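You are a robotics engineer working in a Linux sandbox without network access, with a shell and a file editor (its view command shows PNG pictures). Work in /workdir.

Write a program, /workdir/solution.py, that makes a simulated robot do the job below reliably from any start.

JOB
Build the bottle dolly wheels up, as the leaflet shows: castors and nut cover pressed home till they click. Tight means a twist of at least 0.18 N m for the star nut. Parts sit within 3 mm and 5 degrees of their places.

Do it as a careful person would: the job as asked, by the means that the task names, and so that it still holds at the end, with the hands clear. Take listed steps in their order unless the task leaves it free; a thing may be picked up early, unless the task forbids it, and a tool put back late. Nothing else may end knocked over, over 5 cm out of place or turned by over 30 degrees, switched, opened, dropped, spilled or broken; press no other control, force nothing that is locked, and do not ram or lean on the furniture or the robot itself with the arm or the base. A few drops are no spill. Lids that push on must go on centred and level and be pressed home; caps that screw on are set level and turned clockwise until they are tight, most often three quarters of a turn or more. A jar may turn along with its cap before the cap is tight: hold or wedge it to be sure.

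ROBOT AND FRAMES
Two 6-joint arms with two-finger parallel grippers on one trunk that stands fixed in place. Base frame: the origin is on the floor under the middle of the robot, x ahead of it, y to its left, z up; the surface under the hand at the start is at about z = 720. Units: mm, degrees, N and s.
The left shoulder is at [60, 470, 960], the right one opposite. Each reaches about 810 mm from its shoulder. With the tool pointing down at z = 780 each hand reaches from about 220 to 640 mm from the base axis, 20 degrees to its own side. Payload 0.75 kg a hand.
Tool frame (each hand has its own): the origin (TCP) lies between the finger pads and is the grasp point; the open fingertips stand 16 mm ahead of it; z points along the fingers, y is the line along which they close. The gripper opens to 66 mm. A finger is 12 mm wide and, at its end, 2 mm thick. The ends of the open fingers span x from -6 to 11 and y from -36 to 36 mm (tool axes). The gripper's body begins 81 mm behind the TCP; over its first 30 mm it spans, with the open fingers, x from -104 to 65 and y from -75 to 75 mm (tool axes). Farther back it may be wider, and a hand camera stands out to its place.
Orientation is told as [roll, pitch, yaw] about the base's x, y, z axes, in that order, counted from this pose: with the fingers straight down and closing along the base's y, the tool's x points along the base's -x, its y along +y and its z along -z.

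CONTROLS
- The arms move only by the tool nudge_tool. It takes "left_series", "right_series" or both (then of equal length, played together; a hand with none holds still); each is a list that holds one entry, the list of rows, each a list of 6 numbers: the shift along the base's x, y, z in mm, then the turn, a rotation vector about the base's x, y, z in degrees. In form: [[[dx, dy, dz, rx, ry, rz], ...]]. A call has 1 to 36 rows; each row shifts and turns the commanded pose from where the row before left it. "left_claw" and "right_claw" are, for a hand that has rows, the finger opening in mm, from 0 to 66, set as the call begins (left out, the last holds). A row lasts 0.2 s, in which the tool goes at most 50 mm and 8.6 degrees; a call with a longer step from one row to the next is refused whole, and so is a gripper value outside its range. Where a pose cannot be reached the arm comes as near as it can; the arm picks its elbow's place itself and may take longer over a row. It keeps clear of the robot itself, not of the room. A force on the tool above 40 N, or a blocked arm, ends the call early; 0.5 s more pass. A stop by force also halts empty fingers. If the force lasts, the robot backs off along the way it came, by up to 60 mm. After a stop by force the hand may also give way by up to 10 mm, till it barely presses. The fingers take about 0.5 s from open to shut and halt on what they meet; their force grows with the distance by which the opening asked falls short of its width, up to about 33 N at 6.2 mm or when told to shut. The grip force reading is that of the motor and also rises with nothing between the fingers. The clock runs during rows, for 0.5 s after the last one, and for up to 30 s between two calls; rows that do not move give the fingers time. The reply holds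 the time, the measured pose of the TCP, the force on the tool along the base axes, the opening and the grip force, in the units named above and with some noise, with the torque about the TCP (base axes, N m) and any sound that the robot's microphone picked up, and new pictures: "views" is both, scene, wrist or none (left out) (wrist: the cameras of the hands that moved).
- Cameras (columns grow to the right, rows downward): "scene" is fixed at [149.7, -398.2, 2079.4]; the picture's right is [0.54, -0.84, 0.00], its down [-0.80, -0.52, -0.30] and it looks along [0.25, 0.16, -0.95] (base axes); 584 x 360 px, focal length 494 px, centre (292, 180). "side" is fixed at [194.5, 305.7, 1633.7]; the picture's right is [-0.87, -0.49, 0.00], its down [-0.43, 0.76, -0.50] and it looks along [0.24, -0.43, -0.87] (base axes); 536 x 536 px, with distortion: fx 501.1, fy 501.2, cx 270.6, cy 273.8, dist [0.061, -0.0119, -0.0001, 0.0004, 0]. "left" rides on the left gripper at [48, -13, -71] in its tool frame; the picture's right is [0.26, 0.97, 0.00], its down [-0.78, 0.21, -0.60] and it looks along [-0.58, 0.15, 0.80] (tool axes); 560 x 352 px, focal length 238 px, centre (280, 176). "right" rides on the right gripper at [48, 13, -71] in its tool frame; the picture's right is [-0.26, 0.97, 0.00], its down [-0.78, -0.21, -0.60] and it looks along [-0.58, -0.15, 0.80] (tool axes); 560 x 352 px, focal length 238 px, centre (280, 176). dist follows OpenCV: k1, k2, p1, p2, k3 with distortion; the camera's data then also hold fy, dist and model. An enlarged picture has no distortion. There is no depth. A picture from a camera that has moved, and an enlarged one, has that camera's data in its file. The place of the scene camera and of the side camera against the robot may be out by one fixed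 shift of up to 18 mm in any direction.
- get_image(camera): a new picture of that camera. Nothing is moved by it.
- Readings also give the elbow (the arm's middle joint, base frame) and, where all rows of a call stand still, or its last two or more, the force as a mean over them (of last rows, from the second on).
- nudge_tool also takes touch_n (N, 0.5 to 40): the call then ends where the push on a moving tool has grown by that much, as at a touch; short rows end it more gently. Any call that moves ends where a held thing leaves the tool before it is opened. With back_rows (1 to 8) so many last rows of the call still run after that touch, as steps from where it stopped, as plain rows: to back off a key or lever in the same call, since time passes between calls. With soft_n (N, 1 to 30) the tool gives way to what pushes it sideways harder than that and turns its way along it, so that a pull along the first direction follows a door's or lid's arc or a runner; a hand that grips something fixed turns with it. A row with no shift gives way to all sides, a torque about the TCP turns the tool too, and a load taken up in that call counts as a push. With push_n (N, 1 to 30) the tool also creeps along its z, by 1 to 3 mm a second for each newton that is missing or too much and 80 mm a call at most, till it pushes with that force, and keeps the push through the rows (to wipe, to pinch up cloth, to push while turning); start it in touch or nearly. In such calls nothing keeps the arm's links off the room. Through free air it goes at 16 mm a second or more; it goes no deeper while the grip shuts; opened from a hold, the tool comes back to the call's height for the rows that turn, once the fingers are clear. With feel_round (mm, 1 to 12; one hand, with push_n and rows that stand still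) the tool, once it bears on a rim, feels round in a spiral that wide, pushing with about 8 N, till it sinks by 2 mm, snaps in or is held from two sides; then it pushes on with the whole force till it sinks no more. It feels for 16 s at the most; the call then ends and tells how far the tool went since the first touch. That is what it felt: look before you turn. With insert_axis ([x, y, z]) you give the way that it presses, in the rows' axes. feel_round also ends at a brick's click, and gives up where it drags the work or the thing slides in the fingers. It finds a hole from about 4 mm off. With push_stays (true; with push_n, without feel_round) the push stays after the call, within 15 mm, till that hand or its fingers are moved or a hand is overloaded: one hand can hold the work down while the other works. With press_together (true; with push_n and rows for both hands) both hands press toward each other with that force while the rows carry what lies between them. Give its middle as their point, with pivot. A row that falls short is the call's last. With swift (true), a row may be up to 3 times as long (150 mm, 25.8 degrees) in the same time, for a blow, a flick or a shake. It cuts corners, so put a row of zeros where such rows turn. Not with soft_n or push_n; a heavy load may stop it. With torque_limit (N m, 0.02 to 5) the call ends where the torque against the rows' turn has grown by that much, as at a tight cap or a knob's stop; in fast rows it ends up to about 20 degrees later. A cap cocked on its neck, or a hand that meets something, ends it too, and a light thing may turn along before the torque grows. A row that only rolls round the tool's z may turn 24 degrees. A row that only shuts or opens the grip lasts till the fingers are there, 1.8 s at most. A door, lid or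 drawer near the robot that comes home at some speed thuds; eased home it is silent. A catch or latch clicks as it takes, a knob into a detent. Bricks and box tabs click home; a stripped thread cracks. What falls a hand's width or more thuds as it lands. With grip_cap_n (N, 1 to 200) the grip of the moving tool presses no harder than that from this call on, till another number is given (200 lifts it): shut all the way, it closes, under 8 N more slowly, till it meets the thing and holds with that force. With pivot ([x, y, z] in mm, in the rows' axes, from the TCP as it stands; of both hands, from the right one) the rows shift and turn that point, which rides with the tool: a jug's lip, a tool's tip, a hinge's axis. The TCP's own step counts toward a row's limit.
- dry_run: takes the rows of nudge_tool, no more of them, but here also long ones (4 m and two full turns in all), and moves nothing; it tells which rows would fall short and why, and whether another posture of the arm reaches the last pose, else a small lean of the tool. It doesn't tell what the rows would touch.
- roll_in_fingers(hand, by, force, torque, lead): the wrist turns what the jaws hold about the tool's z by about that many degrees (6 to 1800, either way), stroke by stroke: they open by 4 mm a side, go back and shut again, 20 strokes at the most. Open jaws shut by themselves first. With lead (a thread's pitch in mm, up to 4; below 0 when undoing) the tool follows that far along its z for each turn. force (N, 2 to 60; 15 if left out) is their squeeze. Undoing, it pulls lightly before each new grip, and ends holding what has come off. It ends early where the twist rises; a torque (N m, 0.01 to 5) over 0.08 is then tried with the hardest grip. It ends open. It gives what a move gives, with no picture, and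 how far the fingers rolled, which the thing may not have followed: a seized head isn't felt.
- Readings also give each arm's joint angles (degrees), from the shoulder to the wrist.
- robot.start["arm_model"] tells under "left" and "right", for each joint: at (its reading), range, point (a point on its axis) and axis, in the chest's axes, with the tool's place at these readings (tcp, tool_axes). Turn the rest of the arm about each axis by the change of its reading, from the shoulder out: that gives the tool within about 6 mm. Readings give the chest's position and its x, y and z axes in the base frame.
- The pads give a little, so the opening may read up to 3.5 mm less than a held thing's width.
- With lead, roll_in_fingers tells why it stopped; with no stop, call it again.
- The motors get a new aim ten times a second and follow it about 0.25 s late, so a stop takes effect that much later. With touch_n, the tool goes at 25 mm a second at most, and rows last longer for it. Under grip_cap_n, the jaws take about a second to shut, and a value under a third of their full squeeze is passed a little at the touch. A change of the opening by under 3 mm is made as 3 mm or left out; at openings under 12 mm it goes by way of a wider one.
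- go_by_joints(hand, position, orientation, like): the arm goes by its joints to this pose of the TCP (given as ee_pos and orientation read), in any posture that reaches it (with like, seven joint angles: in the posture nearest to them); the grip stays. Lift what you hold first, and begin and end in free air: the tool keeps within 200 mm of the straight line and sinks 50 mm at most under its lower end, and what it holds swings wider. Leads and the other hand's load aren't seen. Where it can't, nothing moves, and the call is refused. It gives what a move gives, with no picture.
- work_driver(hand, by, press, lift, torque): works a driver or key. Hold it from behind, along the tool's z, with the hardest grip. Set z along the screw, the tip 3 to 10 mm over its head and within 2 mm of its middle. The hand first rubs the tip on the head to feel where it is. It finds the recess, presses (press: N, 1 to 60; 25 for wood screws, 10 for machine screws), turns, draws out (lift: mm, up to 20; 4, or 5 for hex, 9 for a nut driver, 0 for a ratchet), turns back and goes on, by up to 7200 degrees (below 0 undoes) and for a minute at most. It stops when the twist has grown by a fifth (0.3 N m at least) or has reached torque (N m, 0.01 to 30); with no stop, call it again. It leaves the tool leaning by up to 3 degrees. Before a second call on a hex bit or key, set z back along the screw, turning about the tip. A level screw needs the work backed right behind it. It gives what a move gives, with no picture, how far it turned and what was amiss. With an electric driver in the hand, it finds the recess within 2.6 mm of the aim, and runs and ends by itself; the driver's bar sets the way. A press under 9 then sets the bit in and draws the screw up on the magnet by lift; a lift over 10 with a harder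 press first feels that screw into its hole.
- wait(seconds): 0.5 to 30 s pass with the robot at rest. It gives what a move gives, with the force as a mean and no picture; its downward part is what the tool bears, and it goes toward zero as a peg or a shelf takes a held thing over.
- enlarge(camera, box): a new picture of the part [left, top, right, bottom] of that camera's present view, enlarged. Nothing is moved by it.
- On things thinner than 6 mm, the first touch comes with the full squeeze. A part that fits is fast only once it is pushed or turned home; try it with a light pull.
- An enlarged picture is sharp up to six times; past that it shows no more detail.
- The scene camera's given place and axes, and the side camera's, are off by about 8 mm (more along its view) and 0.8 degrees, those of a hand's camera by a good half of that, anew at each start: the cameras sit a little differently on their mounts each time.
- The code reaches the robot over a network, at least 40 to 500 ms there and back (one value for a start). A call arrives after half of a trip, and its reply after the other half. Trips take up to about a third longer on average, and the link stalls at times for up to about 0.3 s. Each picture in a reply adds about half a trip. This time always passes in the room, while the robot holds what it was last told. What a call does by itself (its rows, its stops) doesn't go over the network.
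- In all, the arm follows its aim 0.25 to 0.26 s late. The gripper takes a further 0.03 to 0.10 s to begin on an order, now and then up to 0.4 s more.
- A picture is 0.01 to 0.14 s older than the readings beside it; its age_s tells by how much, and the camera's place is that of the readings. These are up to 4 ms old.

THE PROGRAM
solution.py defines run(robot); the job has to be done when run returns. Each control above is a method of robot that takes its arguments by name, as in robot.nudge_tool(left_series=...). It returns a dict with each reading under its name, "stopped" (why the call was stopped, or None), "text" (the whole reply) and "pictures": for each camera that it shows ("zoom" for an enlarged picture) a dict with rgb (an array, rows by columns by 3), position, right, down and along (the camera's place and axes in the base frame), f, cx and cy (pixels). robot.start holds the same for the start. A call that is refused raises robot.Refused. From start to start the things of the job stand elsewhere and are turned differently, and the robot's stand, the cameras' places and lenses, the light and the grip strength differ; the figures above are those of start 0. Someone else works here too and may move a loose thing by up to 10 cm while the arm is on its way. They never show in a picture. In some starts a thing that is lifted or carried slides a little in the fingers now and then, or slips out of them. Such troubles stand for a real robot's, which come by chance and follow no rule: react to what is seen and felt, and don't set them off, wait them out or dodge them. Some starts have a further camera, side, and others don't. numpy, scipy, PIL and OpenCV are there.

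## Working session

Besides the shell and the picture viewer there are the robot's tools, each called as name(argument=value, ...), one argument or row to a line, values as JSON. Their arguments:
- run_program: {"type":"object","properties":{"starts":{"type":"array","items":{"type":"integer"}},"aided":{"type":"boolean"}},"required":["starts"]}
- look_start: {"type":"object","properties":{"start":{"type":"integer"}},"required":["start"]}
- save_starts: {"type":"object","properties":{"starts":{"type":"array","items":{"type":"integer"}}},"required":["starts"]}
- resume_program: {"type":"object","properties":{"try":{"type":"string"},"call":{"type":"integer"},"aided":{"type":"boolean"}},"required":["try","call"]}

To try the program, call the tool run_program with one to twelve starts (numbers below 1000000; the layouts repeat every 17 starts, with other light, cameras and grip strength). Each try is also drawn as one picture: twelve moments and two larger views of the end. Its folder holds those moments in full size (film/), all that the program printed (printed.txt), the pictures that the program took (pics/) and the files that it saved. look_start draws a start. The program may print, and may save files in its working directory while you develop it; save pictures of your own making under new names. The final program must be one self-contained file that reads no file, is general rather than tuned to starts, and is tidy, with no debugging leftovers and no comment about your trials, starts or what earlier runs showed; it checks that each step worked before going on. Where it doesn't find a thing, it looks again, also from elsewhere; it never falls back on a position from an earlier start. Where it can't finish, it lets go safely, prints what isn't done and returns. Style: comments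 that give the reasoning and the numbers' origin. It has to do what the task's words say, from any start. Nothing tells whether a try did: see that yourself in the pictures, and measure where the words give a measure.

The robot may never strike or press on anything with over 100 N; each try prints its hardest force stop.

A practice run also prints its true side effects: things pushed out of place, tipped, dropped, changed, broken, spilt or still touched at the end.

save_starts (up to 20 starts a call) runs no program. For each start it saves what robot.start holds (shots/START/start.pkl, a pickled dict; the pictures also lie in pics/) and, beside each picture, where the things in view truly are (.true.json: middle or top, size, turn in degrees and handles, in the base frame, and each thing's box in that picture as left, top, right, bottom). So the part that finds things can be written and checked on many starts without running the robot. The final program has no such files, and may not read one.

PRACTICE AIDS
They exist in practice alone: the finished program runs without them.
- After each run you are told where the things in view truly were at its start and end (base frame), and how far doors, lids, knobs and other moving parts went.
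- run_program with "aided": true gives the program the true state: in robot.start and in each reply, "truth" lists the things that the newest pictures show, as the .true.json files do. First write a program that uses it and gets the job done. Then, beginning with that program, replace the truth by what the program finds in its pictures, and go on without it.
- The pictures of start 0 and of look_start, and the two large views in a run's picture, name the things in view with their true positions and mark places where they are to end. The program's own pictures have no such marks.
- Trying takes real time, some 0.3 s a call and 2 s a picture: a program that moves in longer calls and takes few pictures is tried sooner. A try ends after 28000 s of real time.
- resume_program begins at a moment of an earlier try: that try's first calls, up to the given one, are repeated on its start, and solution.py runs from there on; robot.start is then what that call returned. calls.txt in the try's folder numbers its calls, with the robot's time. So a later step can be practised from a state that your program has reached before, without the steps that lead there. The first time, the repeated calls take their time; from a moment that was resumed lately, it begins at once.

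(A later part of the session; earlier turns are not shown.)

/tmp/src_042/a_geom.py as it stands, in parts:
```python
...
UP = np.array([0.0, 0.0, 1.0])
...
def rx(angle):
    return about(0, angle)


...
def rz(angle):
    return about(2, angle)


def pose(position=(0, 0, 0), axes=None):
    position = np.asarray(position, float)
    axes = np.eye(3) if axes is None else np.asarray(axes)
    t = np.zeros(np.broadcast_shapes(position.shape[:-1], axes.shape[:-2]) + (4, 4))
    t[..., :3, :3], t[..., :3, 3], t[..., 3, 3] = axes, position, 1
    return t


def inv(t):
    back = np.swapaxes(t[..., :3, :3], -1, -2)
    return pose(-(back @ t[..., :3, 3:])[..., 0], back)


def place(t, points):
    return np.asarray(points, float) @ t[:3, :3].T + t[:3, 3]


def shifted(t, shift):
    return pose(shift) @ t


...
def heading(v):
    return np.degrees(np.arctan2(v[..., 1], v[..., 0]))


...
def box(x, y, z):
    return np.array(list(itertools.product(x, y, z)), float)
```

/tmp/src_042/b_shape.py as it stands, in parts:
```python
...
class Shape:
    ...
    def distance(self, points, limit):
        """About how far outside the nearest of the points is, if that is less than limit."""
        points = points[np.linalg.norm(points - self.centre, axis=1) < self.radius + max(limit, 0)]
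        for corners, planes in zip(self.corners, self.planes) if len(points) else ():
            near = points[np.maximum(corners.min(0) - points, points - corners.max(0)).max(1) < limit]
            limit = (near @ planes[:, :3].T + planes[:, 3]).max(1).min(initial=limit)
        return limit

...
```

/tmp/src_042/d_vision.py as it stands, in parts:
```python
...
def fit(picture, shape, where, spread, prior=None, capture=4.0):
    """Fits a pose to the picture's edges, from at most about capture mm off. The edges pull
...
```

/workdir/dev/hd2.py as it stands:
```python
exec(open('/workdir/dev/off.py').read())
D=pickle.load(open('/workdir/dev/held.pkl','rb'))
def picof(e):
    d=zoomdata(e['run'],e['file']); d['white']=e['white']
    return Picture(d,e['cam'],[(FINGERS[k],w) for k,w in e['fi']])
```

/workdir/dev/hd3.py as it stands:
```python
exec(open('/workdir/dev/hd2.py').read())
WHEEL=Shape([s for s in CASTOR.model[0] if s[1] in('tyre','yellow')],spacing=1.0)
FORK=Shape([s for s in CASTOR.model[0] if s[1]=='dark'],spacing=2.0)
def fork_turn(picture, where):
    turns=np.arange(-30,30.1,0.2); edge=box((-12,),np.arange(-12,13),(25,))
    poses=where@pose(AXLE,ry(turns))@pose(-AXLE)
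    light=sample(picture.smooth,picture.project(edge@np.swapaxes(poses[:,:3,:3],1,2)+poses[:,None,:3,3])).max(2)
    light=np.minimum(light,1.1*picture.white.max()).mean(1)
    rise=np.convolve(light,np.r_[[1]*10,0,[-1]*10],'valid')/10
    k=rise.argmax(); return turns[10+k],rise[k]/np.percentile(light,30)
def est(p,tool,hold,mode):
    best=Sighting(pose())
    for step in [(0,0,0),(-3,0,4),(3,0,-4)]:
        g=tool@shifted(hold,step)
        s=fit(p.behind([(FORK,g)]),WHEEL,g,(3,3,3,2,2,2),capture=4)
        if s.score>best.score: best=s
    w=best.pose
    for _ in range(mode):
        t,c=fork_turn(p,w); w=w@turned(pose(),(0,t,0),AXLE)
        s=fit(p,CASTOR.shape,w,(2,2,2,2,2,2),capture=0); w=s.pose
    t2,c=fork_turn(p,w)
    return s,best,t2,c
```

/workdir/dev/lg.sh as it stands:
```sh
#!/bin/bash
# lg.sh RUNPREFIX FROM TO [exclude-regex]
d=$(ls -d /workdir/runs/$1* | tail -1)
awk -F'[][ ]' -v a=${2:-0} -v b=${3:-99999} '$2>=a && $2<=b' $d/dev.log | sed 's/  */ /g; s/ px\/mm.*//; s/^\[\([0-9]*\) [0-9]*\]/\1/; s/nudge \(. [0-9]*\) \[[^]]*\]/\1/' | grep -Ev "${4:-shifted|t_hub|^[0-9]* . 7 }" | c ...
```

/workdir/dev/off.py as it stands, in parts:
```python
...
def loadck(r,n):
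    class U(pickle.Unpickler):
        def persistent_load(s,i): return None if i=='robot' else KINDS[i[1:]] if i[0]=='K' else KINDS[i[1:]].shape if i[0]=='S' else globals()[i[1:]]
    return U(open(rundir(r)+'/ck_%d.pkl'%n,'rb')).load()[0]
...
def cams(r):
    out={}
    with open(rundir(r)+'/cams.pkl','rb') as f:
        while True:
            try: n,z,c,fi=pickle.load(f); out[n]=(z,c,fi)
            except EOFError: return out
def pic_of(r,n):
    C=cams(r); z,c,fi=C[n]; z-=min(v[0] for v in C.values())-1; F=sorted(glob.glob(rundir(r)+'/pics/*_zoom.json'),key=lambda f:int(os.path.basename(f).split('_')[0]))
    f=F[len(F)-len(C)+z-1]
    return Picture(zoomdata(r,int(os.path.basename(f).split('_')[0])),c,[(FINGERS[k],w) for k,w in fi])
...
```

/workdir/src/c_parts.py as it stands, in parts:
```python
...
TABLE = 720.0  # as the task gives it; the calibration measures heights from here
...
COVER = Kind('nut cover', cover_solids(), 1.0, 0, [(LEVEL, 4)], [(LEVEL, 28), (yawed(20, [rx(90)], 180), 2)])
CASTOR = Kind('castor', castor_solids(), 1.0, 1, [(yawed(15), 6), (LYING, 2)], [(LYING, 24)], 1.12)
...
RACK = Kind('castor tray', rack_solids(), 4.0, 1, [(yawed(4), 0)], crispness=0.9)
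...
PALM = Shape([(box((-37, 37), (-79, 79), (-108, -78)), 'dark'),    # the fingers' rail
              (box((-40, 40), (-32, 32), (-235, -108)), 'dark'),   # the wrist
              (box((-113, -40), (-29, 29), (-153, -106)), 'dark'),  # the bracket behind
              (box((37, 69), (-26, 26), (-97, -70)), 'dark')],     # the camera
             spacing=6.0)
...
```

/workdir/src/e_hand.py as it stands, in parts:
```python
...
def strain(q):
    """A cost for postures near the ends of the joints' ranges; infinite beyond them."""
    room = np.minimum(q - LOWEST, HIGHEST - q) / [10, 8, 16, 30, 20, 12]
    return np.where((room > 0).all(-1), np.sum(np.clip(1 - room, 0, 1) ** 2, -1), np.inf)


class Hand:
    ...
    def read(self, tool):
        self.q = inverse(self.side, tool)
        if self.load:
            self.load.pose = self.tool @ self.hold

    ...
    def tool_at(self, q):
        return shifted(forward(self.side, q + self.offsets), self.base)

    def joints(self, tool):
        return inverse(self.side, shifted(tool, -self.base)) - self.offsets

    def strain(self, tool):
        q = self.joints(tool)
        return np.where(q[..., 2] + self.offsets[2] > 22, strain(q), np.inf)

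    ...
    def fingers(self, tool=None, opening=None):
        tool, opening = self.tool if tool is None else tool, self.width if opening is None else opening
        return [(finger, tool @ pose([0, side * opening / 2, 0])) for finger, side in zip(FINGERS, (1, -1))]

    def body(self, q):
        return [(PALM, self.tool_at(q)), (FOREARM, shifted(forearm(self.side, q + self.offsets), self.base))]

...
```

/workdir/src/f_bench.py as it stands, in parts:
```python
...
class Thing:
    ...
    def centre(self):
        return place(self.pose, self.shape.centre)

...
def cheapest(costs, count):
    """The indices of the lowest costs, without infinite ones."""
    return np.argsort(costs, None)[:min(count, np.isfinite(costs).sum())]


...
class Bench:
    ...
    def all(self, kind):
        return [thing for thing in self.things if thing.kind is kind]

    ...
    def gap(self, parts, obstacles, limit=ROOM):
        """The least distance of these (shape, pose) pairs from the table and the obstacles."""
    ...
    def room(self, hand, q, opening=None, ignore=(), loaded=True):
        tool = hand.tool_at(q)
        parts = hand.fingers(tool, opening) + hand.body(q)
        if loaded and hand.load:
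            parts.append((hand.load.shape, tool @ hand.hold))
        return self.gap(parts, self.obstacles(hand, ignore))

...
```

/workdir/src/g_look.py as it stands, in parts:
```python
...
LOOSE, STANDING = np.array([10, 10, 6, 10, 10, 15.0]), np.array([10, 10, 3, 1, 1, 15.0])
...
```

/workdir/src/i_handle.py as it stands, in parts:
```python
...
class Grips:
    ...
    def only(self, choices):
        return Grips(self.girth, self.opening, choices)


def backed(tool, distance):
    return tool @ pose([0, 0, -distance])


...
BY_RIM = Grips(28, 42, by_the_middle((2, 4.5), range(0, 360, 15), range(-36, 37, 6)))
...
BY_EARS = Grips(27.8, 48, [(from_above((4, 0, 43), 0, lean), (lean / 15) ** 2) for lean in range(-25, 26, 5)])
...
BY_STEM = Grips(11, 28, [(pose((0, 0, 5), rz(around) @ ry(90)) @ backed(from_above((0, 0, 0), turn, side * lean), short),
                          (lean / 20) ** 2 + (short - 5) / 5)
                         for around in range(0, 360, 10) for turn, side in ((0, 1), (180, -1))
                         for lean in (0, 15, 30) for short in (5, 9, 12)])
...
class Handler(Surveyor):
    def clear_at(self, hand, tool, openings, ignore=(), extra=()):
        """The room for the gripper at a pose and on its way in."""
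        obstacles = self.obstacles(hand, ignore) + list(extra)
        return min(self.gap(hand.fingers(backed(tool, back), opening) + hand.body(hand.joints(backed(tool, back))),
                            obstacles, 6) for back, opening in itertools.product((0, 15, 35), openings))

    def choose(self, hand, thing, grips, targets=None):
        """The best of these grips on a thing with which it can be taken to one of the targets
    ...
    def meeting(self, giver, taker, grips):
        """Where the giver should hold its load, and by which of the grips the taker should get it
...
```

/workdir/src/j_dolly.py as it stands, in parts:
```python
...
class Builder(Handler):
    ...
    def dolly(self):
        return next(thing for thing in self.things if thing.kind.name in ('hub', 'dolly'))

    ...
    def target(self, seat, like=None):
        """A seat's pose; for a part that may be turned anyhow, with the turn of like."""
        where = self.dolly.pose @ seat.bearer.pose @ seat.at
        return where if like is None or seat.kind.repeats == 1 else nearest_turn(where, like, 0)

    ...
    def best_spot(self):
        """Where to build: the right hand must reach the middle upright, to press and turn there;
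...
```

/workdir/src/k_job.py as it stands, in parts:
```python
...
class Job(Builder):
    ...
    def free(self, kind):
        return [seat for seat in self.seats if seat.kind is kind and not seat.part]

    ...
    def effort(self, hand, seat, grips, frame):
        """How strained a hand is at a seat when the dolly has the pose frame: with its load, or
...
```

```bash
cd /workdir; cat > dev/t25.py <<'E'
exec(open('/workdir/dev/off.py').read())
b=loadck('046_start79',456); h=b.right
cv=b.all(COVER)[0]; rk=b.all(RACK)[0]
print(cv.centre,rk.centre,heading(rk.pose[:3,0]))
cv.pose=pose((429.2,-400.9,721.8)); rk.pose=pose((467.6,-340.7,721.7),rz(0.9))
print('cover in rack',place(inv(rk.pose),cv.centre))
for t in b.things: print(t.kind.name,t.centre)
seat=b.free(COVER)[0]
T=[b.target(seat)@pose(axes=rz(t)) for t in range(0,360,30)]
print(b.choose(h,cv,BY_RIM),b.choose(h,cv,BY_RIM,T))
for k in range(len(BY_RIM.tools)):
    tool=cv.pose@BY_RIM.tools[k]
    if BY_RIM.costs[k]<0.1 or 1.4<BY_RIM.costs[k]<1.55:
        print(k,BY_RIM.costs[k],heading(tool[:3,1]).round(),h.strain(tool).round(1),'bite %.1f'%b.gap([(BY_RIM.bite,tool)],[(rk.shape,rk.pose)],4),'open %.1f'%b.clear_at(h,tool,[42]),'shut %.1f'%b.clear_at(h,tool,[28],[cv]))
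E
python3 dev/t25.py | head -50; python3 - <<'E'
import json
for t in json.load(open('/workdir/shots/11/pics/000_scene.true.json')) if False else []: print(t)
E
ls shots/11 shots/11/pics
```

```text
[ 429.4  -399.99  727.07] [ 469.79 -340.39  735.02] 1.0222043214951777
cover in rack [-39.34 -59.59   5.1 ]
castor tray [ 467.6 -340.7  733.7]
arm tray [511.05 239.45 725.77]
nut cover [ 429.2 -400.9  726.8]
castor [ 584.33 -307.4   761.8 ]
castor [ 514.19 -277.62  761.88]
castor [ 507.64 -339.45  748.5 ]
castor [ 643.4  -362.67  738.81]
castor [ 515.6  -400.55  761.96]
dolly [423.29 -59.55 752.28]
None None
3 1.44 90.0 inf bite -2.0 open -1.8 shut -1.8
6 0.0 90.0 0.0 bite -1.9 open -1.9 shut -1.9
9 1.44 90.0 0.0 bite -2.0 open -1.8 shut -1.8
16 1.44 105.0 inf bite -2.0 open -1.8 shut -1.8
19 0.0 105.0 0.0 bite -1.9 open -1.9 shut -1.9
22 1.44 105.0 0.0 bite -2.0 open -1.8 shut -1.8
29 1.44 120.0 inf bite -2.0 open -1.8 shut -1.8
32 0.0 120.0 0.0 bite -1.9 open -1.9 shut -1.9
35 1.44 120.0 0.0 bite -2.0 open -1.8 shut -1.8
42 1.44 135.0 0.8 bite -2.0 open -1.8 shut -1.8
45 0.0 135.0 0.0 bite -1.9 open -1.9 shut -1.9
48 1.44 135.0 0.0 bite -2.0 open -1.8 shut -1.8
55 1.44 150.0 0.3 bite -2.0 open -1.8 shut -1.8
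58 0.0 150.0 0.0 bite -1.9 open -1.9 shut -1.9
61 1.44 150.0 0.0 bite -2.0 open -1.8 shut -1.8
68 1.44 165.0 0.1 bite -2.0 open -1.8 shut -1.8
71 0.0 165.0 0.0 bite -1.9 open -1.9 shut -1.9
74 1.44 165.0 0.0 bite -2.0 open -1.8 shut -1.8
81 1.44 180.0 0.0 bite -2.0 open -1.8 shut -1.8
84 0.0 180.0 0.0 bite -1.9 open -1.9 shut -1.9
87 1.44 180.0 0.0 bite -2.0 open -1.8 shut -1.8
94 1.44 -165.0 0.0 bite -2.0 open -1.8 shut -1.8
97 0.0 -165.0 0.0 bite -1.9 open -1.9 shut -1.9
100 1.44 -165.0 0.0 bite -2.0 open -1.8 shut -1.8
107 1.44 -150.0 0.0 bite -2.0 open -1.8 shut -1.8
110 0.0 -150.0 0.0 bite -1.9 open -1.9 shut -1.9
113 1.44 -150.0 0.0 bite -2.0 open -1.8 shut -1.8
120 1.44 -135.0 0.0 bite -2.0 open -1.8 shut -1.8
123 0.0 -135.0 0.0 bite -1.9 open -1.9 shut -1.9
126 1.44 -135.0 0.2 bite -2.0 open -1.8 shut -1.8
133 1.44 -120.0 0.0 bite -2.0 open -1.8 shut -1.8
136 0.0 -120.0 0.0 bite -1.9 open -1.9 shut -1.9
139 1.44 -120.0 0.6 bite -2.0 open -1.8 shut -1.8
146 1.44 -105.0 0.1 bite -2.0 open -8.0 shut -8.0
149 0.0 -105.0 0.0 bite -1.9 open -1.9 shut -1.9
152 1.44 -105.0 inf bite -2.0 open -1.8 shut -1.8
159 1.44 -90.0 inf bite -2.0 open -5.4 shut -5.4
162 0.0 -90.0 0.8 bite -1.9 open -1.9 shut -1.9
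shots/11:
pics
start.pkl

shots/11/pics:
000_left.json
000_left.png
000_left.true.json
000_right.json
000_right.png
000_right.true.json
000_scene.json
000_scene.png
000_scene.true.json
000_side.json
000_side.png
000_side.true.json
```

```bash
cd /workdir; cat > dev/t26.py <<'E'
exec(open('/workdir/dev/off.py').read())
b=loadck('046_start68',785); h=b.right
print(b.dolly.pose[:3,3],heading(b.dolly.pose[:3,0]),b.best_spot())
b.dolly.pose=pose([*b.dolly.pose[:2,3],720],rz(165.6))
b.dolly.pose=shifted(b.dolly.pose,(np.array([455,-102.6,0])-b.dolly.centre)*[1,1,0])
print(b.dolly.pose[:3,3])
for t in b.things: print(t.kind.name,t.centre,t.tilt)
for seat in b.free(CASTOR):
    T=b.target(seat); ends=T@BY_EARS.tools
    print(T[:3,3],heading(T[:3,0]),b.effort(b.left,seat,BY_EARS,b.dolly.pose),b.effort(b.right,seat,BY_EARS,b.dolly.pose))
    print(b.left.strain(ends)+b.left.strain(shifted(ends,50*UP)))
c=min(b.all(CASTOR),key=lambda t:t.centre[1])
ch=b.choose(h,c,BY_STEM); print(ch)
h.load,h.hold=c,inv(ch[1]); h.width=9.4
for k in range(len(BY_EARS.tools)):
    try: q,g=b.meeting(h,b.left,BY_EARS.only([(BY_EARS.tools[k],0)])); print(k,q,h.tool_at(q)[:3,3])
    except Setback as e: print(k,e)
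E
python3 dev/t26.py | head -50
```

```text
[ 469.29 -112.29  720.13] 118.73069443836272 [ 475. -100.  720.]
[469.83 -98.74 720.  ]
castor tray [ 505.36 -410.47  731.01] 0.027919488419515824
arm tray [537.48 206.65 726.41] 0.017420677496537515
castor [ 703.95 -337.45  736.79] 90.12034975440255
castor [ 528.85 -560.43  740.38] 89.10132804871046
dolly [ 455.   -102.6   760.49] 0.0
[597.89 -48.13 729.  ] 21.211562461496356 inf inf
[inf inf inf inf inf inf inf inf inf inf inf]
[461.73  38.43 729.  ] 93.14506839734622 0.0 3.867084314462051
[ inf  inf  inf 1.97 0.07 0.   0.   0.   0.   0.   0.  ]
(np.float64(0.5412620763670335), array([[ 0.  ,  0.94,  0.34, -1.71],
       [ 0.  ,  0.34, -0.94,  4.7 ],
       [-1.  ,  0.  , -0.  ,  5.  ],
       [ 0.  ,  0.  ,  0.  ,  1.  ]]))
0 [ 70.71  44.24  73.57 -24.85  51.34  -1.81] [317.43  44.38 814.92]
1 [ 74.32  53.85  51.84 -12.33  69.5   17.49] [270.45  84.33 815.57]
2 [56.73 53.27 53.94 19.01 53.74 -7.91] [372.25  82.03 816.39]
3 [ 55.44  58.96  47.2   21.52  40.53 -50.7 ] [418.07 121.27 816.68]
4 [ 69.7   49.32  71.12 -49.37  39.79  33.19] [367.06  83.05 815.66]
5 [ 71.07  57.44  54.59 -42.14  45.96  24.37] [367.06 123.05 815.66]
6 [ 46.38  57.61  46.59  23.68  54.35 -21.41] [471.81  41.63 816.64]
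7 [62.9  49.4  62.97 -7.95 43.12 28.34] [371.43  81.52 816.76]
8 [53.53 51.68 60.33 -9.75 38.28 19.67] [470.67  41.48 816.88]
9 [ 44.64  55.37  53.15  33.33  48.3  -21.94] [472.52  40.6  816.58]
10 [ 67.02  57.66  67.66 -96.95  34.04 103.94] [416.86 119.8  816.33]
```

```bash
cd /workdir; cat > dev/t27.py <<'E'
exec(open('/workdir/dev/t26.py').read().split('for seat in')[0].replace('for t in b.things: print(t.kind.name,t.centre,t.tilt)',''))
p=pic_of('046_start68',810); z,cam,fi=cams('046_start68')[810]; tool=fi[0][1].copy(); tool[:3,3]=(fi[0][1][:3,3]+fi[1][1][:3,3])/2
c=min(b.all(CASTOR),key=lambda t:t.centre[1])
best=None
for roll in range(0,360,30):
  for sg in (90,-90):
    R=rz(roll)@rx(sg); g=pose(np.array([521.6,-562.1,773.8])-R@CASTOR.shape.centre,R)
    s=fit(p,CASTOR.shape,g,LOOSE,capture=6)
    if best is None or s.score>best.score: best=s
print(best.edges,place(best.pose,CASTOR.shape.centre),best.pose[:3,:3])
h.load,h.hold=c,inv(tool)@best.pose; h.width=9.4; print(inv(h.hold))
h.q=h.joints(tool); c.pose=best.pose
for k in range(len(BY_EARS.tools)):
    try: q,g=b.meeting(h,b.left,BY_EARS.only([(BY_EARS.tools[k],0)])); print(k,q,h.tool_at(q)[:3,3])
    except Setback as e: print(k,e)
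    T=BY_EARS.tools[k]; G=inv(h.hold)
    pts=np.vstack([place(w,s.skin) for s,w in h.fingers(T,28)+[(PALM,T)]])
    print('  gaps',[round(s.distance(place(inv(w),pts),30),1) for s,w in h.fingers(G,9.4)+[(PALM,G)]])
E
python3 dev/t27.py | head -50
```

```text
[ 469.29 -112.29  720.13] 118.73069443836272 [ 475. -100.  720.]
[469.83 -98.74 720.  ]
0.6929866237966861 [ 521.59 -562.12  773.82] [[-0.27  0.02 -0.96]
 [-0.96  0.01  0.27]
 [ 0.02  1.    0.02]]
[[-0.03 -0.98 -0.18  2.52]
 [ 0.    0.18 -0.98  7.57]
 [ 1.   -0.02 -0.    6.25]
 [ 0.    0.    0.    1.  ]]
0 [39.49 49.97 61.8  38.01 70.97 91.45] [418.85 -38.92 820.01]
  gaps [np.float64(8.2), np.float64(5.2), np.float64(30.0)]
1 [ 34.11  35.95 106.98  67.82  71.26  83.23] [ 274.98 -120.31  818.82]
  gaps [np.float64(7.4), np.float64(6.2), np.float64(30.0)]
2 [  62.97   46.31   75.7   -47.78   35.32 -131.65] [416.16  43.25 818.8 ]
  gaps [np.float64(6.7), np.float64(7.3), np.float64(30.0)]
3 [ 70.61  44.04  93.15 -97.16  40.01 -91.82] [362.89  42.24 816.86]
  gaps [np.float64(6.6), np.float64(8.5), np.float64(30.0)]
4 [27.32 53.54 73.1  60.   93.25 79.85] [ 374.86 -120.86  818.85]
  gaps [np.float64(6.0), np.float64(8.6), np.float64(30.0)]
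5 the hands cannot meet
  gaps [np.float64(5.4), np.float64(8.1), np.float64(30.0)]
6 [ 32.72  58.81  55.5   59.81  82.36 112.45] [424.75 -40.16 818.95]
  gaps [np.float64(6.0), np.float64(7.6), np.float64(30.0)]
7 [ 56.88  33.02  94.35  42.23  40.94 139.76] [272.03   2.07 819.71]
  gaps [np.float64(6.7), np.float64(7.3), np.float64(30.0)]
8 [ 26.18  38.23 102.54  77.22  65.06  49.58] [ 370.58 -123.5   819.5 ]
  gaps [np.float64(7.4), np.float64(7.0), np.float64(30.0)]
9 [ 43.31  34.8  113.61 100.38  54.09  85.51] [274.99 -42.97 818.31]
  gaps [np.float64(8.3), np.float64(7.1), np.float64(29.0)]
10 [ 39.31  38.21  99.64  66.54  69.13 113.64] [276.68 -79.23 817.59]
  gaps [np.float64(9.2), np.float64(7.4), np.float64(25.6)]
```

```bash
cd /workdir; cat > dev/t28.py <<'E'
exec(open('/workdir/dev/t27.py').read().split('for k in range(len(BY_EARS')[0])
import time
self,giver,taker=b,h,b.left
grips=BY_EARS
turns = Rotation.random(4000, random_state=0).as_matrix()
easy = np.argsort(grips.costs)[:3]; print(easy)
pointing = np.array([inv(giver.hold)[:3, 2], grips.tools[easy[0], :3, 2]])
turns = turns[((turns @ pointing.T)[:, 2] < -0.35).all(1)]
places = box(range(270, 480, 50), range(-160, 161, 40), range(810, 980, 40))
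poses = pose(places[:, None], turns).reshape(-1, 4, 4)
tools = poses @ inv(giver.hold)
costs = giver.strain(tools) + giver.strain(backed(tools, 45)) + (poses[:, 2, 3] - TABLE) / 120
poses, tools, costs = (column[np.isfinite(costs)] for column in (poses, tools, costs))
takes = poses[:, None] @ grips.tools[easy]
costs = costs[:, None] + grips.costs[easy] + taker.strain(takes) + taker.strain(backed(takes, 70))
print(len(turns),np.isfinite(costs).sum())
t0=time.time()
for n,(k, j) in enumerate(zip(*np.unravel_index(cheapest(costs, 3000), costs.shape))):
    if n%75: continue
    q, after = giver.joints(tools[k]), giver.body(giver.joints(tools[k])) + giver.fingers(tools[k])
    print(n,costs[k,j].round(2),poses[k,:3,3],q,'%.0f %.0f %.0f'%(self.room(giver, q),self.room(taker, taker.joints(takes[k, j]), grips.opening),self.clear_at(taker, takes[k, j], [grips.opening, grips.girth], [giver.load], after)))
print(time.time()-t0)
E
python3 dev/t28.py | tail -44
```

```text
 [ 0.    0.    0.    1.  ]]
[5 4 6]
427 53334
0 0.75 [270. -40. 810.] [ 53.95  28.24 103.41  45.86  38.95 132.7 ] 20 20 2
75 0.75 [370.   0. 810.] [ 40.35  43.41 100.37 111.69  52.52  -3.77] 11 -5 -5
150 0.75 [270.  40. 810.] [ 47.04  50.51  85.11  89.98  67.44 111.85] -5 20 2
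225 0.75 [ 370. -160.  810.] [ 21.34  32.63 117.19  90.05  59.31  32.67] 20 20 2
300 0.75 [370. 120. 810.] [ 72.35  55.63  62.1  -59.5   42.54 -91.03] -1 20 2
375 0.75 [ 420. -120.  810.] [ 29.13  31.46 113.28 103.28  40.03  48.99] 20 20 2
450 0.75 [320. -80. 810.] [ 32.84  38.55 114.35 103.22  64.52  51.19] 8 20 2
525 0.75 [270. -40. 810.] [ 82.2   34.22 105.93 -67.23  53.45 -60.36] -27 20 2
600 0.75 [370. -80. 810.] [ 29.88  40.53 107.29 100.4   62.43  42.13] -4 20 2
675 0.75 [320.   0. 810.] [ 41.86  51.71  72.76  67.08  75.24 103.06] 20 20 2
750 0.75 [370.  40. 810.] [ 44.16  46.57  92.85 111.64  49.09   0.93] -6 -5 -5
825 0.75 [ 320. -120.  810.] [ 33.6   27.33 128.63 111.37  48.72 -29.51] 20 -28 -28
900 0.75 [370. -40. 810.] [ 34.49  44.63  89.98  80.99  62.36 102.37] 7 20 2
975 0.75 [320.  40. 810.] [50.52 42.5  82.25 59.01 48.82 28.29] 20 -28 -28
1050 0.75 [ 420. -120.  810.] [ 26.08  35.27 112.51 106.86  50.42  38.73] 15 20 2
1125 0.75 [320.  40. 810.] [49.33 53.28 59.58 48.94 73.17 70.18] 20 -4 -4
1200 0.76 [320.  80. 810.] [ 74.31  43.2   89.11 -84.42  32.25 -85.95] -15 20 2
1275 0.77 [320. -40. 810.] [ 75.43  35.34 103.54 -70.44  49.56 -63.44] -26 20 2
1350 0.78 [370. 120. 810.] [47.76 60.39 62.94 95.73 52.41 85.44] 2 20 2
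1425 0.8 [ 270. -120.  810.] [47.55 45.71 75.95 29.21 95.8  56.96] 20 -14 -14
1500 0.82 [470. -40. 810.] [ 33.1   52.42  62.14  53.11  63.81 105.49] 20 20 2
1575 0.84 [270. -40. 810.] [ 46.54  34.33 124.51 128.54  55.97 -22.51] 4 -7 -7
1650 0.86 [370.   0. 810.] [  67.23   37.57  103.47 -102.54   34.84  -64.58] 19 20 2
1725 0.86 [ 270. -120.  810.] [42.98 38.43 89.96 39.53 81.44 50.56] 20 -10 -10
1800 0.86 [470.   0. 810.] [32.93 53.84 76.29 95.42 55.81 14.01] 1 20 2
1875 0.86 [370. -40. 810.] [37.46 40.04 91.98 72.53 53.88 83.69] 17 20 3
1950 0.86 [270.  40. 810.] [48.84 54.91 66.35 65.89 78.84 51.59] 20 7 2
2025 0.86 [ 370. -120.  810.] [ 26.46  36.34 106.76  81.12  61.34  11.49] 11 20 3
2100 0.86 [ 270. -120.  810.] [ 33.18  30.18 125.3   96.16  59.07  77.17] 20 20 3
2175 0.86 [ 370. -120.  810.] [ 30.46  31.27 107.63  71.53  51.07  25.7 ] 20 5 2
2250 0.86 [320. -40. 810.] [  67.77   32.15   96.32  -31.54   42.11 -136.99] 13 20 3
2325 0.86 [270.   0. 810.] [ 83.75  51.19  72.08 -48.57  80.04 -78.14] -27 20 2
2400 0.86 [320. 120. 810.] [55.68 55.01 57.08 50.95 53.78 44.63] 20 -28 -28
2475 0.86 [ 370. -160.  810.] [ 21.22  34.53 110.92  78.56  63.6    7.96] 12 20 3
2550 0.86 [320.  40. 810.] [ 48.23  43.33 100.77 117.47  49.66  -6.91] -7 -20 -20
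2625 0.86 [ 370. -120.  810.] [ 29.08  31.19 119.01 101.87  49.67 -21.38] 10 -25 -27
2700 0.86 [ 270. -120.  810.] [ 76.79  22.   124.67 -69.55  41.55 -76.21] -16 14 2
2775 0.86 [ 420. -120.  810.] [  61.35   37.99  116.65 -111.63   55.88  -83.19] 6 20 2
2850 0.86 [270. 160. 810.] [57.53 58.63 64.92 91.27 51.2   1.02] 13 -28 -28
2925 0.86 [270. -40. 810.] [  79.42   36.87   92.95  -42.89   60.51 -104.68] -7 20 2
1.112741470336914
```

```bash
cd /workdir; grep -E "STEP|SETBACK|bear_on|TEXT" runs/046_start73/dev.log | cut -c1-110 | awk 'NR>8' | head -60; W=150 dev/lg.sh 046_start73 1520 1560 'shifted|t_hub|^[0-9]* . 7 '
```

```text
[204 320] STEP add arm 2 85s cpu 2s
[242 383] STEP add arm 3 125s cpu 2s
[331 512] STEP add arm 4 274s cpu 4s
[369 572] STEP add arm 5 127s cpu 2s
[409 638] STEP add clamp plate 1 150s cpu 4s
[534 865] STEP add star nut 1 1051s cpu 11s
[559 901] > bear_on right nut cover
[560 904] TEXT heard: snap
[563 909] STEP add nut cover 1 117s cpu 4s
[730 1164] SETBACK the castor would not go onto its seat
[831 1312] > bear_on right castor
[834 1319] TEXT heard: snap
[837 1325] STEP add castor 1 1132s cpu 22s
[841 1330] SETBACK the right hand finds no grip on the castor
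[875 1389] > bear_on right castor
[877 1394] TEXT heard: snap
[880 1401] STEP add castor 2 179s cpu 12s
[1034 1676] SETBACK lost track of the dolly
[1205 1966] SETBACK the castor would not go onto its seat
[1385 2287] SETBACK the castor would not go onto its seat
[1427 2370] SETBACK lost track of the dolly
[1526 2561] > bear_on right castor
[1530 2569] TEXT stops so far: 1, the hardest at 41 N
[1530 2569] TEXT stopped in row 5 (right hand): the force on the tool passed its limit at 41 N (the readings a
[1531 2570] TEXT stops so far: 1, the hardest at 41 N
[1532 2572] TEXT stops so far: 1, the hardest at 41 N
[1533 2574] TEXT stops so far: 1, the hardest at 41 N
[1534 2575] TEXT stops so far: 1, the hardest at 41 N
[1539 2575] SETBACK lost track of the castor
[1540 2585] TEXT stops so far: 1, the hardest at 41 N
[1543 2595] TEXT stops so far: 1, the hardest at 41 N
[1546 2598] TEXT stops so far: 1, the hardest at 41 N
[1548 2601] TEXT stops so far: 1, the hardest at 41 N
[1549 2603] TEXT stops so far: 1, the hardest at 41 N
[1550 2606] TEXT stops so far: 1, the hardest at 41 N
[1551 2607] TEXT stops so far: 1, the hardest at 41 N
[1552 2608] TEXT stops so far: 1, the hardest at 41 N
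[1553 2611] TEXT stops so far: 1, the hardest at 41 N
[1555 2618] TEXT stops so far: 1, the hardest at 41 N
[1556 2624] TEXT stops so far: 1, the hardest at 41 N
[1558 2626] TEXT stops so far: 1, the hardest at 41 N
[1560 2628] TEXT stops so far: 1, the hardest at 41 N
[1561 2631] TEXT stops so far: 1, the hardest at 41 N
[1562 2633] TEXT stops so far: 1, the hardest at 41 N
[1563 2635] TEXT stops so far: 1, the hardest at 41 N
[1564 2636] TEXT stops so far: 1, the hardest at 41 N
[1565 2638] TEXT stops so far: 1, the hardest at 41 N
[1566 2639] TEXT stops so far: 1, the hardest at 41 N
[1567 2640] TEXT stops so far: 1, the hardest at 41 N
[1568 2642] TEXT stops so far: 1, the hardest at 41 N
[1569 2650] TEXT stops so far: 1, the hardest at 41 N
[1570 2658] TEXT stops so far: 1, the hardest at 41 N
[1571 2664] TEXT stops so far: 1, the hardest at 41 N
[1572 2673] TEXT stops so far: 1, the hardest at 41 N
[1575 2678] TEXT stops so far: 1, the hardest at 41 N
[1576 2680] TEXT stops so far: 1, the hardest at 41 N
[1577 2682] TEXT stops so far: 1, the hardest at 41 N
[1578 2684] TEXT stops so far: 1, the hardest at 41 N
[1579 2687] TEXT stops so far: 1, the hardest at 41 N
[1582 2690] TEXT stops so far: 1, the hardest at 41 N
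1520 fit#857 t_dolly25 e0.71 w0.58 c0.93 s0.18 [426.4 -56.8 763.1] yaw -166.9 tilt 0.1
1520 fit#858 t_arm e0.66 w0.66 c0.93 s0.34 [ 433. -142.7 736. ] yaw -93.9 tilt 0.0
1520 mis [-4. -5.23 20.19 -6.62 0.31 -0.58]
1521 lined up [-0.11 -0.01 -4.77 -0.15 -0.2 0.06] step [-0.08 -0.03 -4.77]
1522 fit#859 castor e0.66 w0.29 c0.92 s0.71 [ 426.3 -197.8 790.1] yaw -93.9 tilt 3.3
1523 fit#860 t_dolly25 e0.72 w0.60 c0.92 s0.28 [425.9 -56.6 762.3] yaw -167.0 tilt 0.1
1523 fit#861 t_arm e0.71 w0.71 c0.94 s0.30 [ 432.8 -142.5 735.3] yaw -93.6 tilt 0.1
1523 mis [-2.83 4.2 23.71 3.37 -0.07 -0.32]
1525 fit#862 castor e0.80 w0.79 c0.92 s0.70 [ 427.1 -197.9 780.4] yaw -94.0 tilt 0.9
1526 fit#863 t_dolly e0.71 w0.60 c0.93 s0.27 [426.5 -56.9 762.7] yaw -166.9 tilt 0.1
1526 fit#864 t_arm e0.70 w0.70 c0.92 s0.31 [ 433.3 -142.8 735.6] yaw -93.5 tilt 0.1
1526 mis [-2.64 2.82 13.42 0.88 -0.06 -0.5 ]
1526 ENTER castor [-0.5 1.2] True [-2.64 2.82 13.42 0.88 -0.06 -0.5 ]
1526 > bear_on right castor
1527 r 6 -> [425.0, -194.6, 789.5] F [1.4, 2.3, 17.4] M [0.43, 0.02, -0.01] w 26.6 
1528 r 4 -> [425.5, -200.1, 786.9] F [1.1, 0.0, 21.9] M [0.55, 0.13, -0.03] w 26.6 
1529 r 5 -> [427.2, -214.2, 775.8] F [0.8, -4.0, 22.3] M [0.71, 0.07, -0.01] w 27.0 
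1530 TEXT stops so far: 1, the hardest at 41 N
1530 TEXT stopped in row 5 (right hand): the force on the tool passed its limit at 41 N (the readings are from after the stop); the commanded pose is 
1530 r 6 -> [427.9, -215.3, 774.3] F [1.7, 0.9, 0.0] M [-0.01, 0.03, 0.01] w 27.0 stopped in row 5 (right hand): the force on the tool passed its limi
1530 > let_go right
1531 TEXT stops so far: 1, the hardest at 41 N
1531 r 3 -> [427.8, -216.0, 774.4] F [-0.7, -0.2, -3.2] M [-0.03, -0.06, -0.02] w 27.0 
1532 TEXT stops so far: 1, the hardest at 41 N
1532 r 1 {'right_claw': 43.0} -> [428.2, -215.6, 774.9] F [0.2, 0.8, -2.3] M [0.0, 0.03, 0.06] w 42.9 
1533 TEXT stops so far: 1, the hardest at 41 N
1533 r 6 -> [429.3, -237.9, 818.1] F [3.8, 2.0, -3.0] M [0.03, -0.05, 0.01] w 42.9 
1534 TEXT stops so far: 1, the hardest at 41 N
1534 r 4 {'right_claw': 66.0} -> [449.5, -268.1, 856.8] F [-3.8, -0.8, 0.0] M [0.05, -0.09, -0.02] w 65.9 
1535 fit#865 castor e0.56 w0.49 c0.95 s0.86 [ 430.7 -221.1 752.1] yaw -82.8 tilt 15.2
1536 fit#866 tray e0.74 w0.71 c0.97 s0.30 [ 385.3 -310.3 731.6] yaw -7.6 tilt 0.1
1536 fit#867 dolly e0.00 w0.00 c0.00 s0.00 [14.7 -0.8 40.5] yaw 0.0 tilt 0.0
1537 fit#868 t_dolly24 e0.56 w0.55 c0.45 s0.03 [426. -86.2 760.4] yaw -166.9 tilt 0.0
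1538 fit#869 dolly e0.00 w0.00 c0.00 s0.00 [14.7 -0.8 40.5] yaw 0.0 tilt 0.0
1538 fit#870 dolly e0.00 w0.00 c0.00 s0.00 [14.7 -0.8 40.5] yaw 0.0 tilt 0.0
1538 fit#871 dolly e0.00 w0.00 c0.00 s0.00 [14.7 -0.8 40.5] yaw 0.0 tilt 0.0
1539 fit#872 dolly e0.22 w0.18 c0.24 s0.35 [ 395.5 -172.3 760.2] yaw -94.0 tilt 1.7
1539 SETBACK lost track of the castor
1539 > find_again castor
1539 > search castor
1540 TEXT stops so far: 1, the hardest at 41 N
1540 r 13 -> [262.7, -633.9, 1069.6] F [1.9, -1.3, 2.0] M [-0.02, -0.06, -0.04] w 65.9 
1542 fit#873 castor e0.72 w0.71 c0.92 s0.84 [ 576.3 -114.4 762.4] yaw -25.7 tilt 1.1
1542 > grasp right
1543 TEXT stops so far: 1, the hardest at 41 N
1543 r 24 {'right_claw': 66.0} -> [568.3, -309.5, 836.4] F [-4.5, -1.9, -0.9] M [0.04, 0.04, -0.12] w 65.9 
1544 fit#874 castor e0.66 w0.62 c0.86 s1.00 [ 578.9 -328.9 742.6] yaw 104.4 tilt 94.0
1545 fit#875 tray e0.72 w0.69 c0.91 s0.35 [ 384.3 -310.9 733. ] yaw -7.5 tilt 0.0
1545 fit#876 castor e0.75 w0.73 c0.79 s0.94 [ 590.2 -285.1 736.6] yaw -84.7 tilt 90.1
1546 TEXT stops so far: 1, the hardest at 41 N
1546 r 6 {'right_claw': 28.0} -> [579.2, -357.2, 794.2] F [3.4, 1.3, -1.0] M [-0.03, 0.0, -0.01] w 27.8 
1547 fit#877 castor e0.67 w0.63 c0.93 s0.83 [ 578.9 -329.3 742.4] yaw 112.8 tilt 95.0
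1548 TEXT stops so far: 1, the hardest at 41 N
1549 TEXT stops so far: 1, the hardest at 41 N
1549 r 8 -> [579.4, -358.3, 771.3] F [-3.7, -1.3, 2.1] M [0.01, 0.08, -0.03] w 27.8 
1550 TEXT stops so far: 1, the hardest at 41 N
1550 lined up [ 5.68 -0.24 -27.34 -0.07 0.18 -0.82] step [ 5.64 -1.06 -27.32]
1551 TEXT stops so far: 1, the hardest at 41 N
1551 r 5 -> [584.3, -357.1, 743.4] F [-5.5, -1.1, 2.2] M [-0.01, 0.08, -0.03] w 27.8 
1552 TEXT stops so far: 1, the hardest at 41 N
1552 r 1 {'right_claw': 0.0} -> [585.0, -357.6, 743.3] F [-5.7, -1.9, 2.6] M [0.0, 0.01, 0.07] w 9.6 
1553 TEXT stops so far: 1, the hardest at 41 N
1553 r 8 -> [582.9, -358.6, 776.5] F [2.3, 1.4, -3.0] M [-0.03, -0.05, -0.03] w 9.6 
1554 fit#878 castor e0.00 w0.00 c0.00 s0.00 [ 8.5 0. 36. ] yaw 0.0 tilt 0.0
1554 fit#879 castor e0.00 w0.00 c0.00 s0.00 [ 8.5 0. 36. ] yaw 0.0 tilt 0.0
1554 > hand_over right
1555 TEXT stops so far: 1, the hardest at 41 N
1555 r 22 -> [410.3, 45.1, 816.0] F [-2.6, -3.6, 1.9] M [-0.04, 0.09, 0.01] w 9.6 
1556 TEXT stops so far: 1, the hardest at 41 N
1556 l 25 {'left_claw': 48.0} -> [443.9, 69.0, 915.4] F [-7.1, 5.7, -0.1] M [0.05, 0.0, 0.07] w 48.1 
1557 fit#880 castor e0.75 w0.74 c0.93 s1.00 [428.8 50. 845.5] yaw -140.9 tilt 27.9
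1558 TEXT stops so far: 1, the hardest at 41 N
1558 l 3 {'left_claw': 48.0} -> [449.9, 67.9, 904.4] F [-7.7, 7.1, -0.8] M [-0.08, -0.01, -0.02] w 48.1 
1559 fit#881 castor e0.74 w0.74 c0.93 s1.00 [429. 49.7 845.5] yaw -140.8 tilt 28.2
1560 TEXT stops so far: 1, the hardest at 41 N
```

```bash
cd /workdir; cat > dev/hd5.py <<'E'
exec(open('/workdir/dev/hd3.py').read())
PW=1.3
for i,seq in enumerate(D):
    if len(seq)<3: continue
    hold=inv(seq[0]['tool'])@seq[0]['old']
    out=[]
    for e in seq[:6]:
        p=picof(e); s,w,t2,c=est(p,e['tool'],hold,2); h=inv(e['tool'])@s.pose
        out.append([np.degrees(h[0,1]),np.degrees(h[2,1]),place(h,(4,0,43))[1],h[1,3],c,t2])
        hold=h
    out=np.array(out)
    print(i,seq[0]['run'][-2:],seq[0]['side'][0],out.mean(0).round(1),out.std(0).round(1))
E
python3 dev/hd5.py
```

```text
0 68 r [-0.6  0.6  0.6  0.2  1.6 -0.4] [0.1 0.1 0.  0.1 0.2 0.4]
1 68 r [-0.1  1.1  0.9  0.1  2.2 -0.6] [0.1 0.1 0.  0.1 0.5 0.5]
2 68 r [-0.2  0.2  0.7  0.5  0.6 -0.6] [0.2 0.1 0.  0.  0.1 0.2]
4 70 r [ 0.1  0.3  0.  -0.2  3.3 -0.4] [0.1 0.1 0.  0.1 0.9 0.1]
5 70 r [ 0.2  0.1 -0.  -0.1  1.9 -0.5] [0.1 0.  0.  0.  0.3 0.1]
6 70 r [-0.2  0.8  0.1 -0.5  3.1 -0.4] [0.  0.1 0.  0.  1.  0.2]
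8 70 l [-0.2 -0.   0.5  0.5  1.4 -0.3] [0.  0.  0.  0.  0.  0.1]
11 70 l [ 0.2 -0.3  0.4  0.7  1.  -0.6] [0.1 0.1 0.  0.1 0.  0.1]
12 72 r [ 0.2 -0.4  0.4  0.7  2.4 -0.4] [0.  0.  0.  0.  0.2 0.1]
13 72 r [ 0.3  0.2  0.6  0.4  1.8 -0.2] [0.1 0.  0.  0.  0.1 0.3]
15 72 l [ 0.5 -0.  -0.3 -0.3  1.1 -0.6] [0.  0.1 0.  0.  0.1 0. ]
17 72 r [ 0.4 -0.2  0.5  0.6  1.7 -0.5] [0.  0.  0.  0.  0.1 0.1]
19 72 l [ 0.1 -1.3 -0.5  0.5  1.1 -0.5] [0.  0.1 0.  0.  0.1 0.1]
21 72 l [-0.1  2.1  0.1 -1.4  1.4 -0.9] [0.  0.1 0.  0.  0.1 0.1]
22 73 l [ 0.4 -0.3  0.2  0.4  0.6  0.1] [0.  0.1 0.  0.1 0.  0.2]
23 73 l [ 0.3 -1.3 -0.1  0.8  1.4 -0.8] [0.  0.1 0.  0.1 0.2 0. ]
24 74 r [-0.2 -0.1 -0.6 -0.4  2.6 -0.4] [0.1 0.  0.  0.  0.3 0.1]
25 74 r [ 0.3  0.3 -0.5 -0.7  1.2 -0.1] [0.1 0.1 0.  0.1 0.1 0.4]
26 74 r [-0.2 -0.5 -0.7 -0.3  2.1 -0.8] [0.  0.1 0.  0.1 0.2 0. ]
30 74 l [-0.1  0.4  0.3 -0.   1.3 -0.5] [0.1 0.  0.  0.  0.1 0.1]
32 74 l [ 0.3 -0.9  0.1  0.8  1.4 -0.1] [0.  0.1 0.  0.1 0.1 0.3]
33 75 r [-0.1  0.1 -0.1 -0.2  2.7 -0.4] [0.1 0.  0.  0.  0.4 0.1]
34 75 r [ 0.1  0.5 -0.1 -0.4  1.5 -0.2] [0.1 0.1 0.  0.1 0.3 0.3]
35 75 r [-0.4 -0.1 -0.3 -0.2  2.  -0. ] [0.  0.1 0.  0.1 0.2 0.3]
36 75 r [-0.2  0.2  0.  -0.1  1.4 -1.2] [0.1 0.1 0.  0.  0.1 0.1]
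38 75 l [ 1.  -0.5  0.2  0.4  1.3 -0.7] [0.  0.1 0.  0.1 0.1 0.1]
39 76 r [-0.  -0.  -0.1 -0.1  2.7 -0.4] [0.1 0.1 0.  0.1 0.1 0.1]
40 76 r [-0.4 -0.  -0.1 -0.   1.7 -0.4] [0.  0.1 0.  0.1 0.4 0.2]
41 76 r [-0.3  0.1 -0.  -0.1  2.  -0.8] [0.1 0.1 0.  0.1 0.2 0.1]
42 76 r [-0.2 -0.2 -0.1  0.   2.9 -0.6] [0.  0.1 0.  0.  0.1 0.1]
43 76 r [ 0.2 -0.1 -0.1 -0.   1.1 -0.3] [0.2 0.1 0.  0.1 0.2 0.3]
44 77 r [ 0.3  0.9  0.1 -0.6  1.2 -0.8] [0.  0.1 0.  0.  0.1 0.1]
45 77 r [-0.5 -0.1 -0.2 -0.   2.9 -0.7] [0.1 0.1 0.  0.1 0.6 0.1]
46 77 r [-0.5  0.1 -0.1 -0.1  2.4 -0.8] [0.1 0.1 0.  0.1 0.4 0.1]
47 77 r [-0.  -0.3 -0.3 -0.   1.  -0.6] [0.1 0.  0.  0.  0.2 0.2]
49 77 l [ 0.2  0.2  0.2  0.1  0.3 -0.2] [0.  0.  0.  0.  0.  0.2]
50 79 r [-0.1  0.3  0.3  0.1  1.5 -0.2] [0.1 0.1 0.  0.  0.6 0.4]
51 79 r [-0.3 -0.6  0.1  0.6  3.  -0.6] [0.1 0.1 0.  0.  0.2 0.1]
52 79 r [ 0.1 -0.2  0.3  0.4  1.1 -0.6] [0.  0.  0.  0.  0.1 0.1]
53 79 r [-0.7  1.2  0.2  0.6  0.4  0.1] [0.3 2.6 0.5 0.7 0.  0.1]
54 81 r [-0.3 -0.1 -0.3 -0.2  2.2 -0.7] [0.1 0.1 0.  0.  0.  0.2]
55 81 r [ 0.2  0.4 -0.1 -0.4  1.3 -0.4] [0.1 0.1 0.  0.1 0.1 0.5]
57 81 l [ 0.   0.4  0.1 -0.1  1.3 -0.5] [0.  0.  0.  0.  0.1 0.1]
60 81 l [-0.5  0.8  0.2 -0.3  1.3 -0.3] [0.  0.  0.  0.  0.1 0.1]
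62 81 l [ 0.1 -1.9 -0.2  1.2  2.1 -0.6] [0.  0.1 0.  0.1 0.1 0. ]
63 83 r [ 0.2  0.2  0.  -0.1  2.1 -0.4] [0.  0.1 0.  0.1 0.4 0.3]
64 83 r [-0.3 -0.6 -0.2  0.3  1.9 -0.6] [0.1 0.1 0.  0.1 0.9 0.5]
65 83 r [ 0.1  0.1  0.  -0.1  3.  -0.6] [0.2 0.2 0.  0.1 0.2 0.1]
66 83 r [-0.2 -0.4 -0.1  0.2  1.9 -0.8] [0.1 0.  0.  0.  0.7 0. ]
68 83 l [-0.2 -1.1 -0.3  0.6  1.6 -0.6] [0.  0.2 0.  0.2 0.2 0.2]
69 84 r [-0.   0.3  0.  -0.2  1.6  0. ] [0.1 0.1 0.  0.1 0.2 0.3]
```

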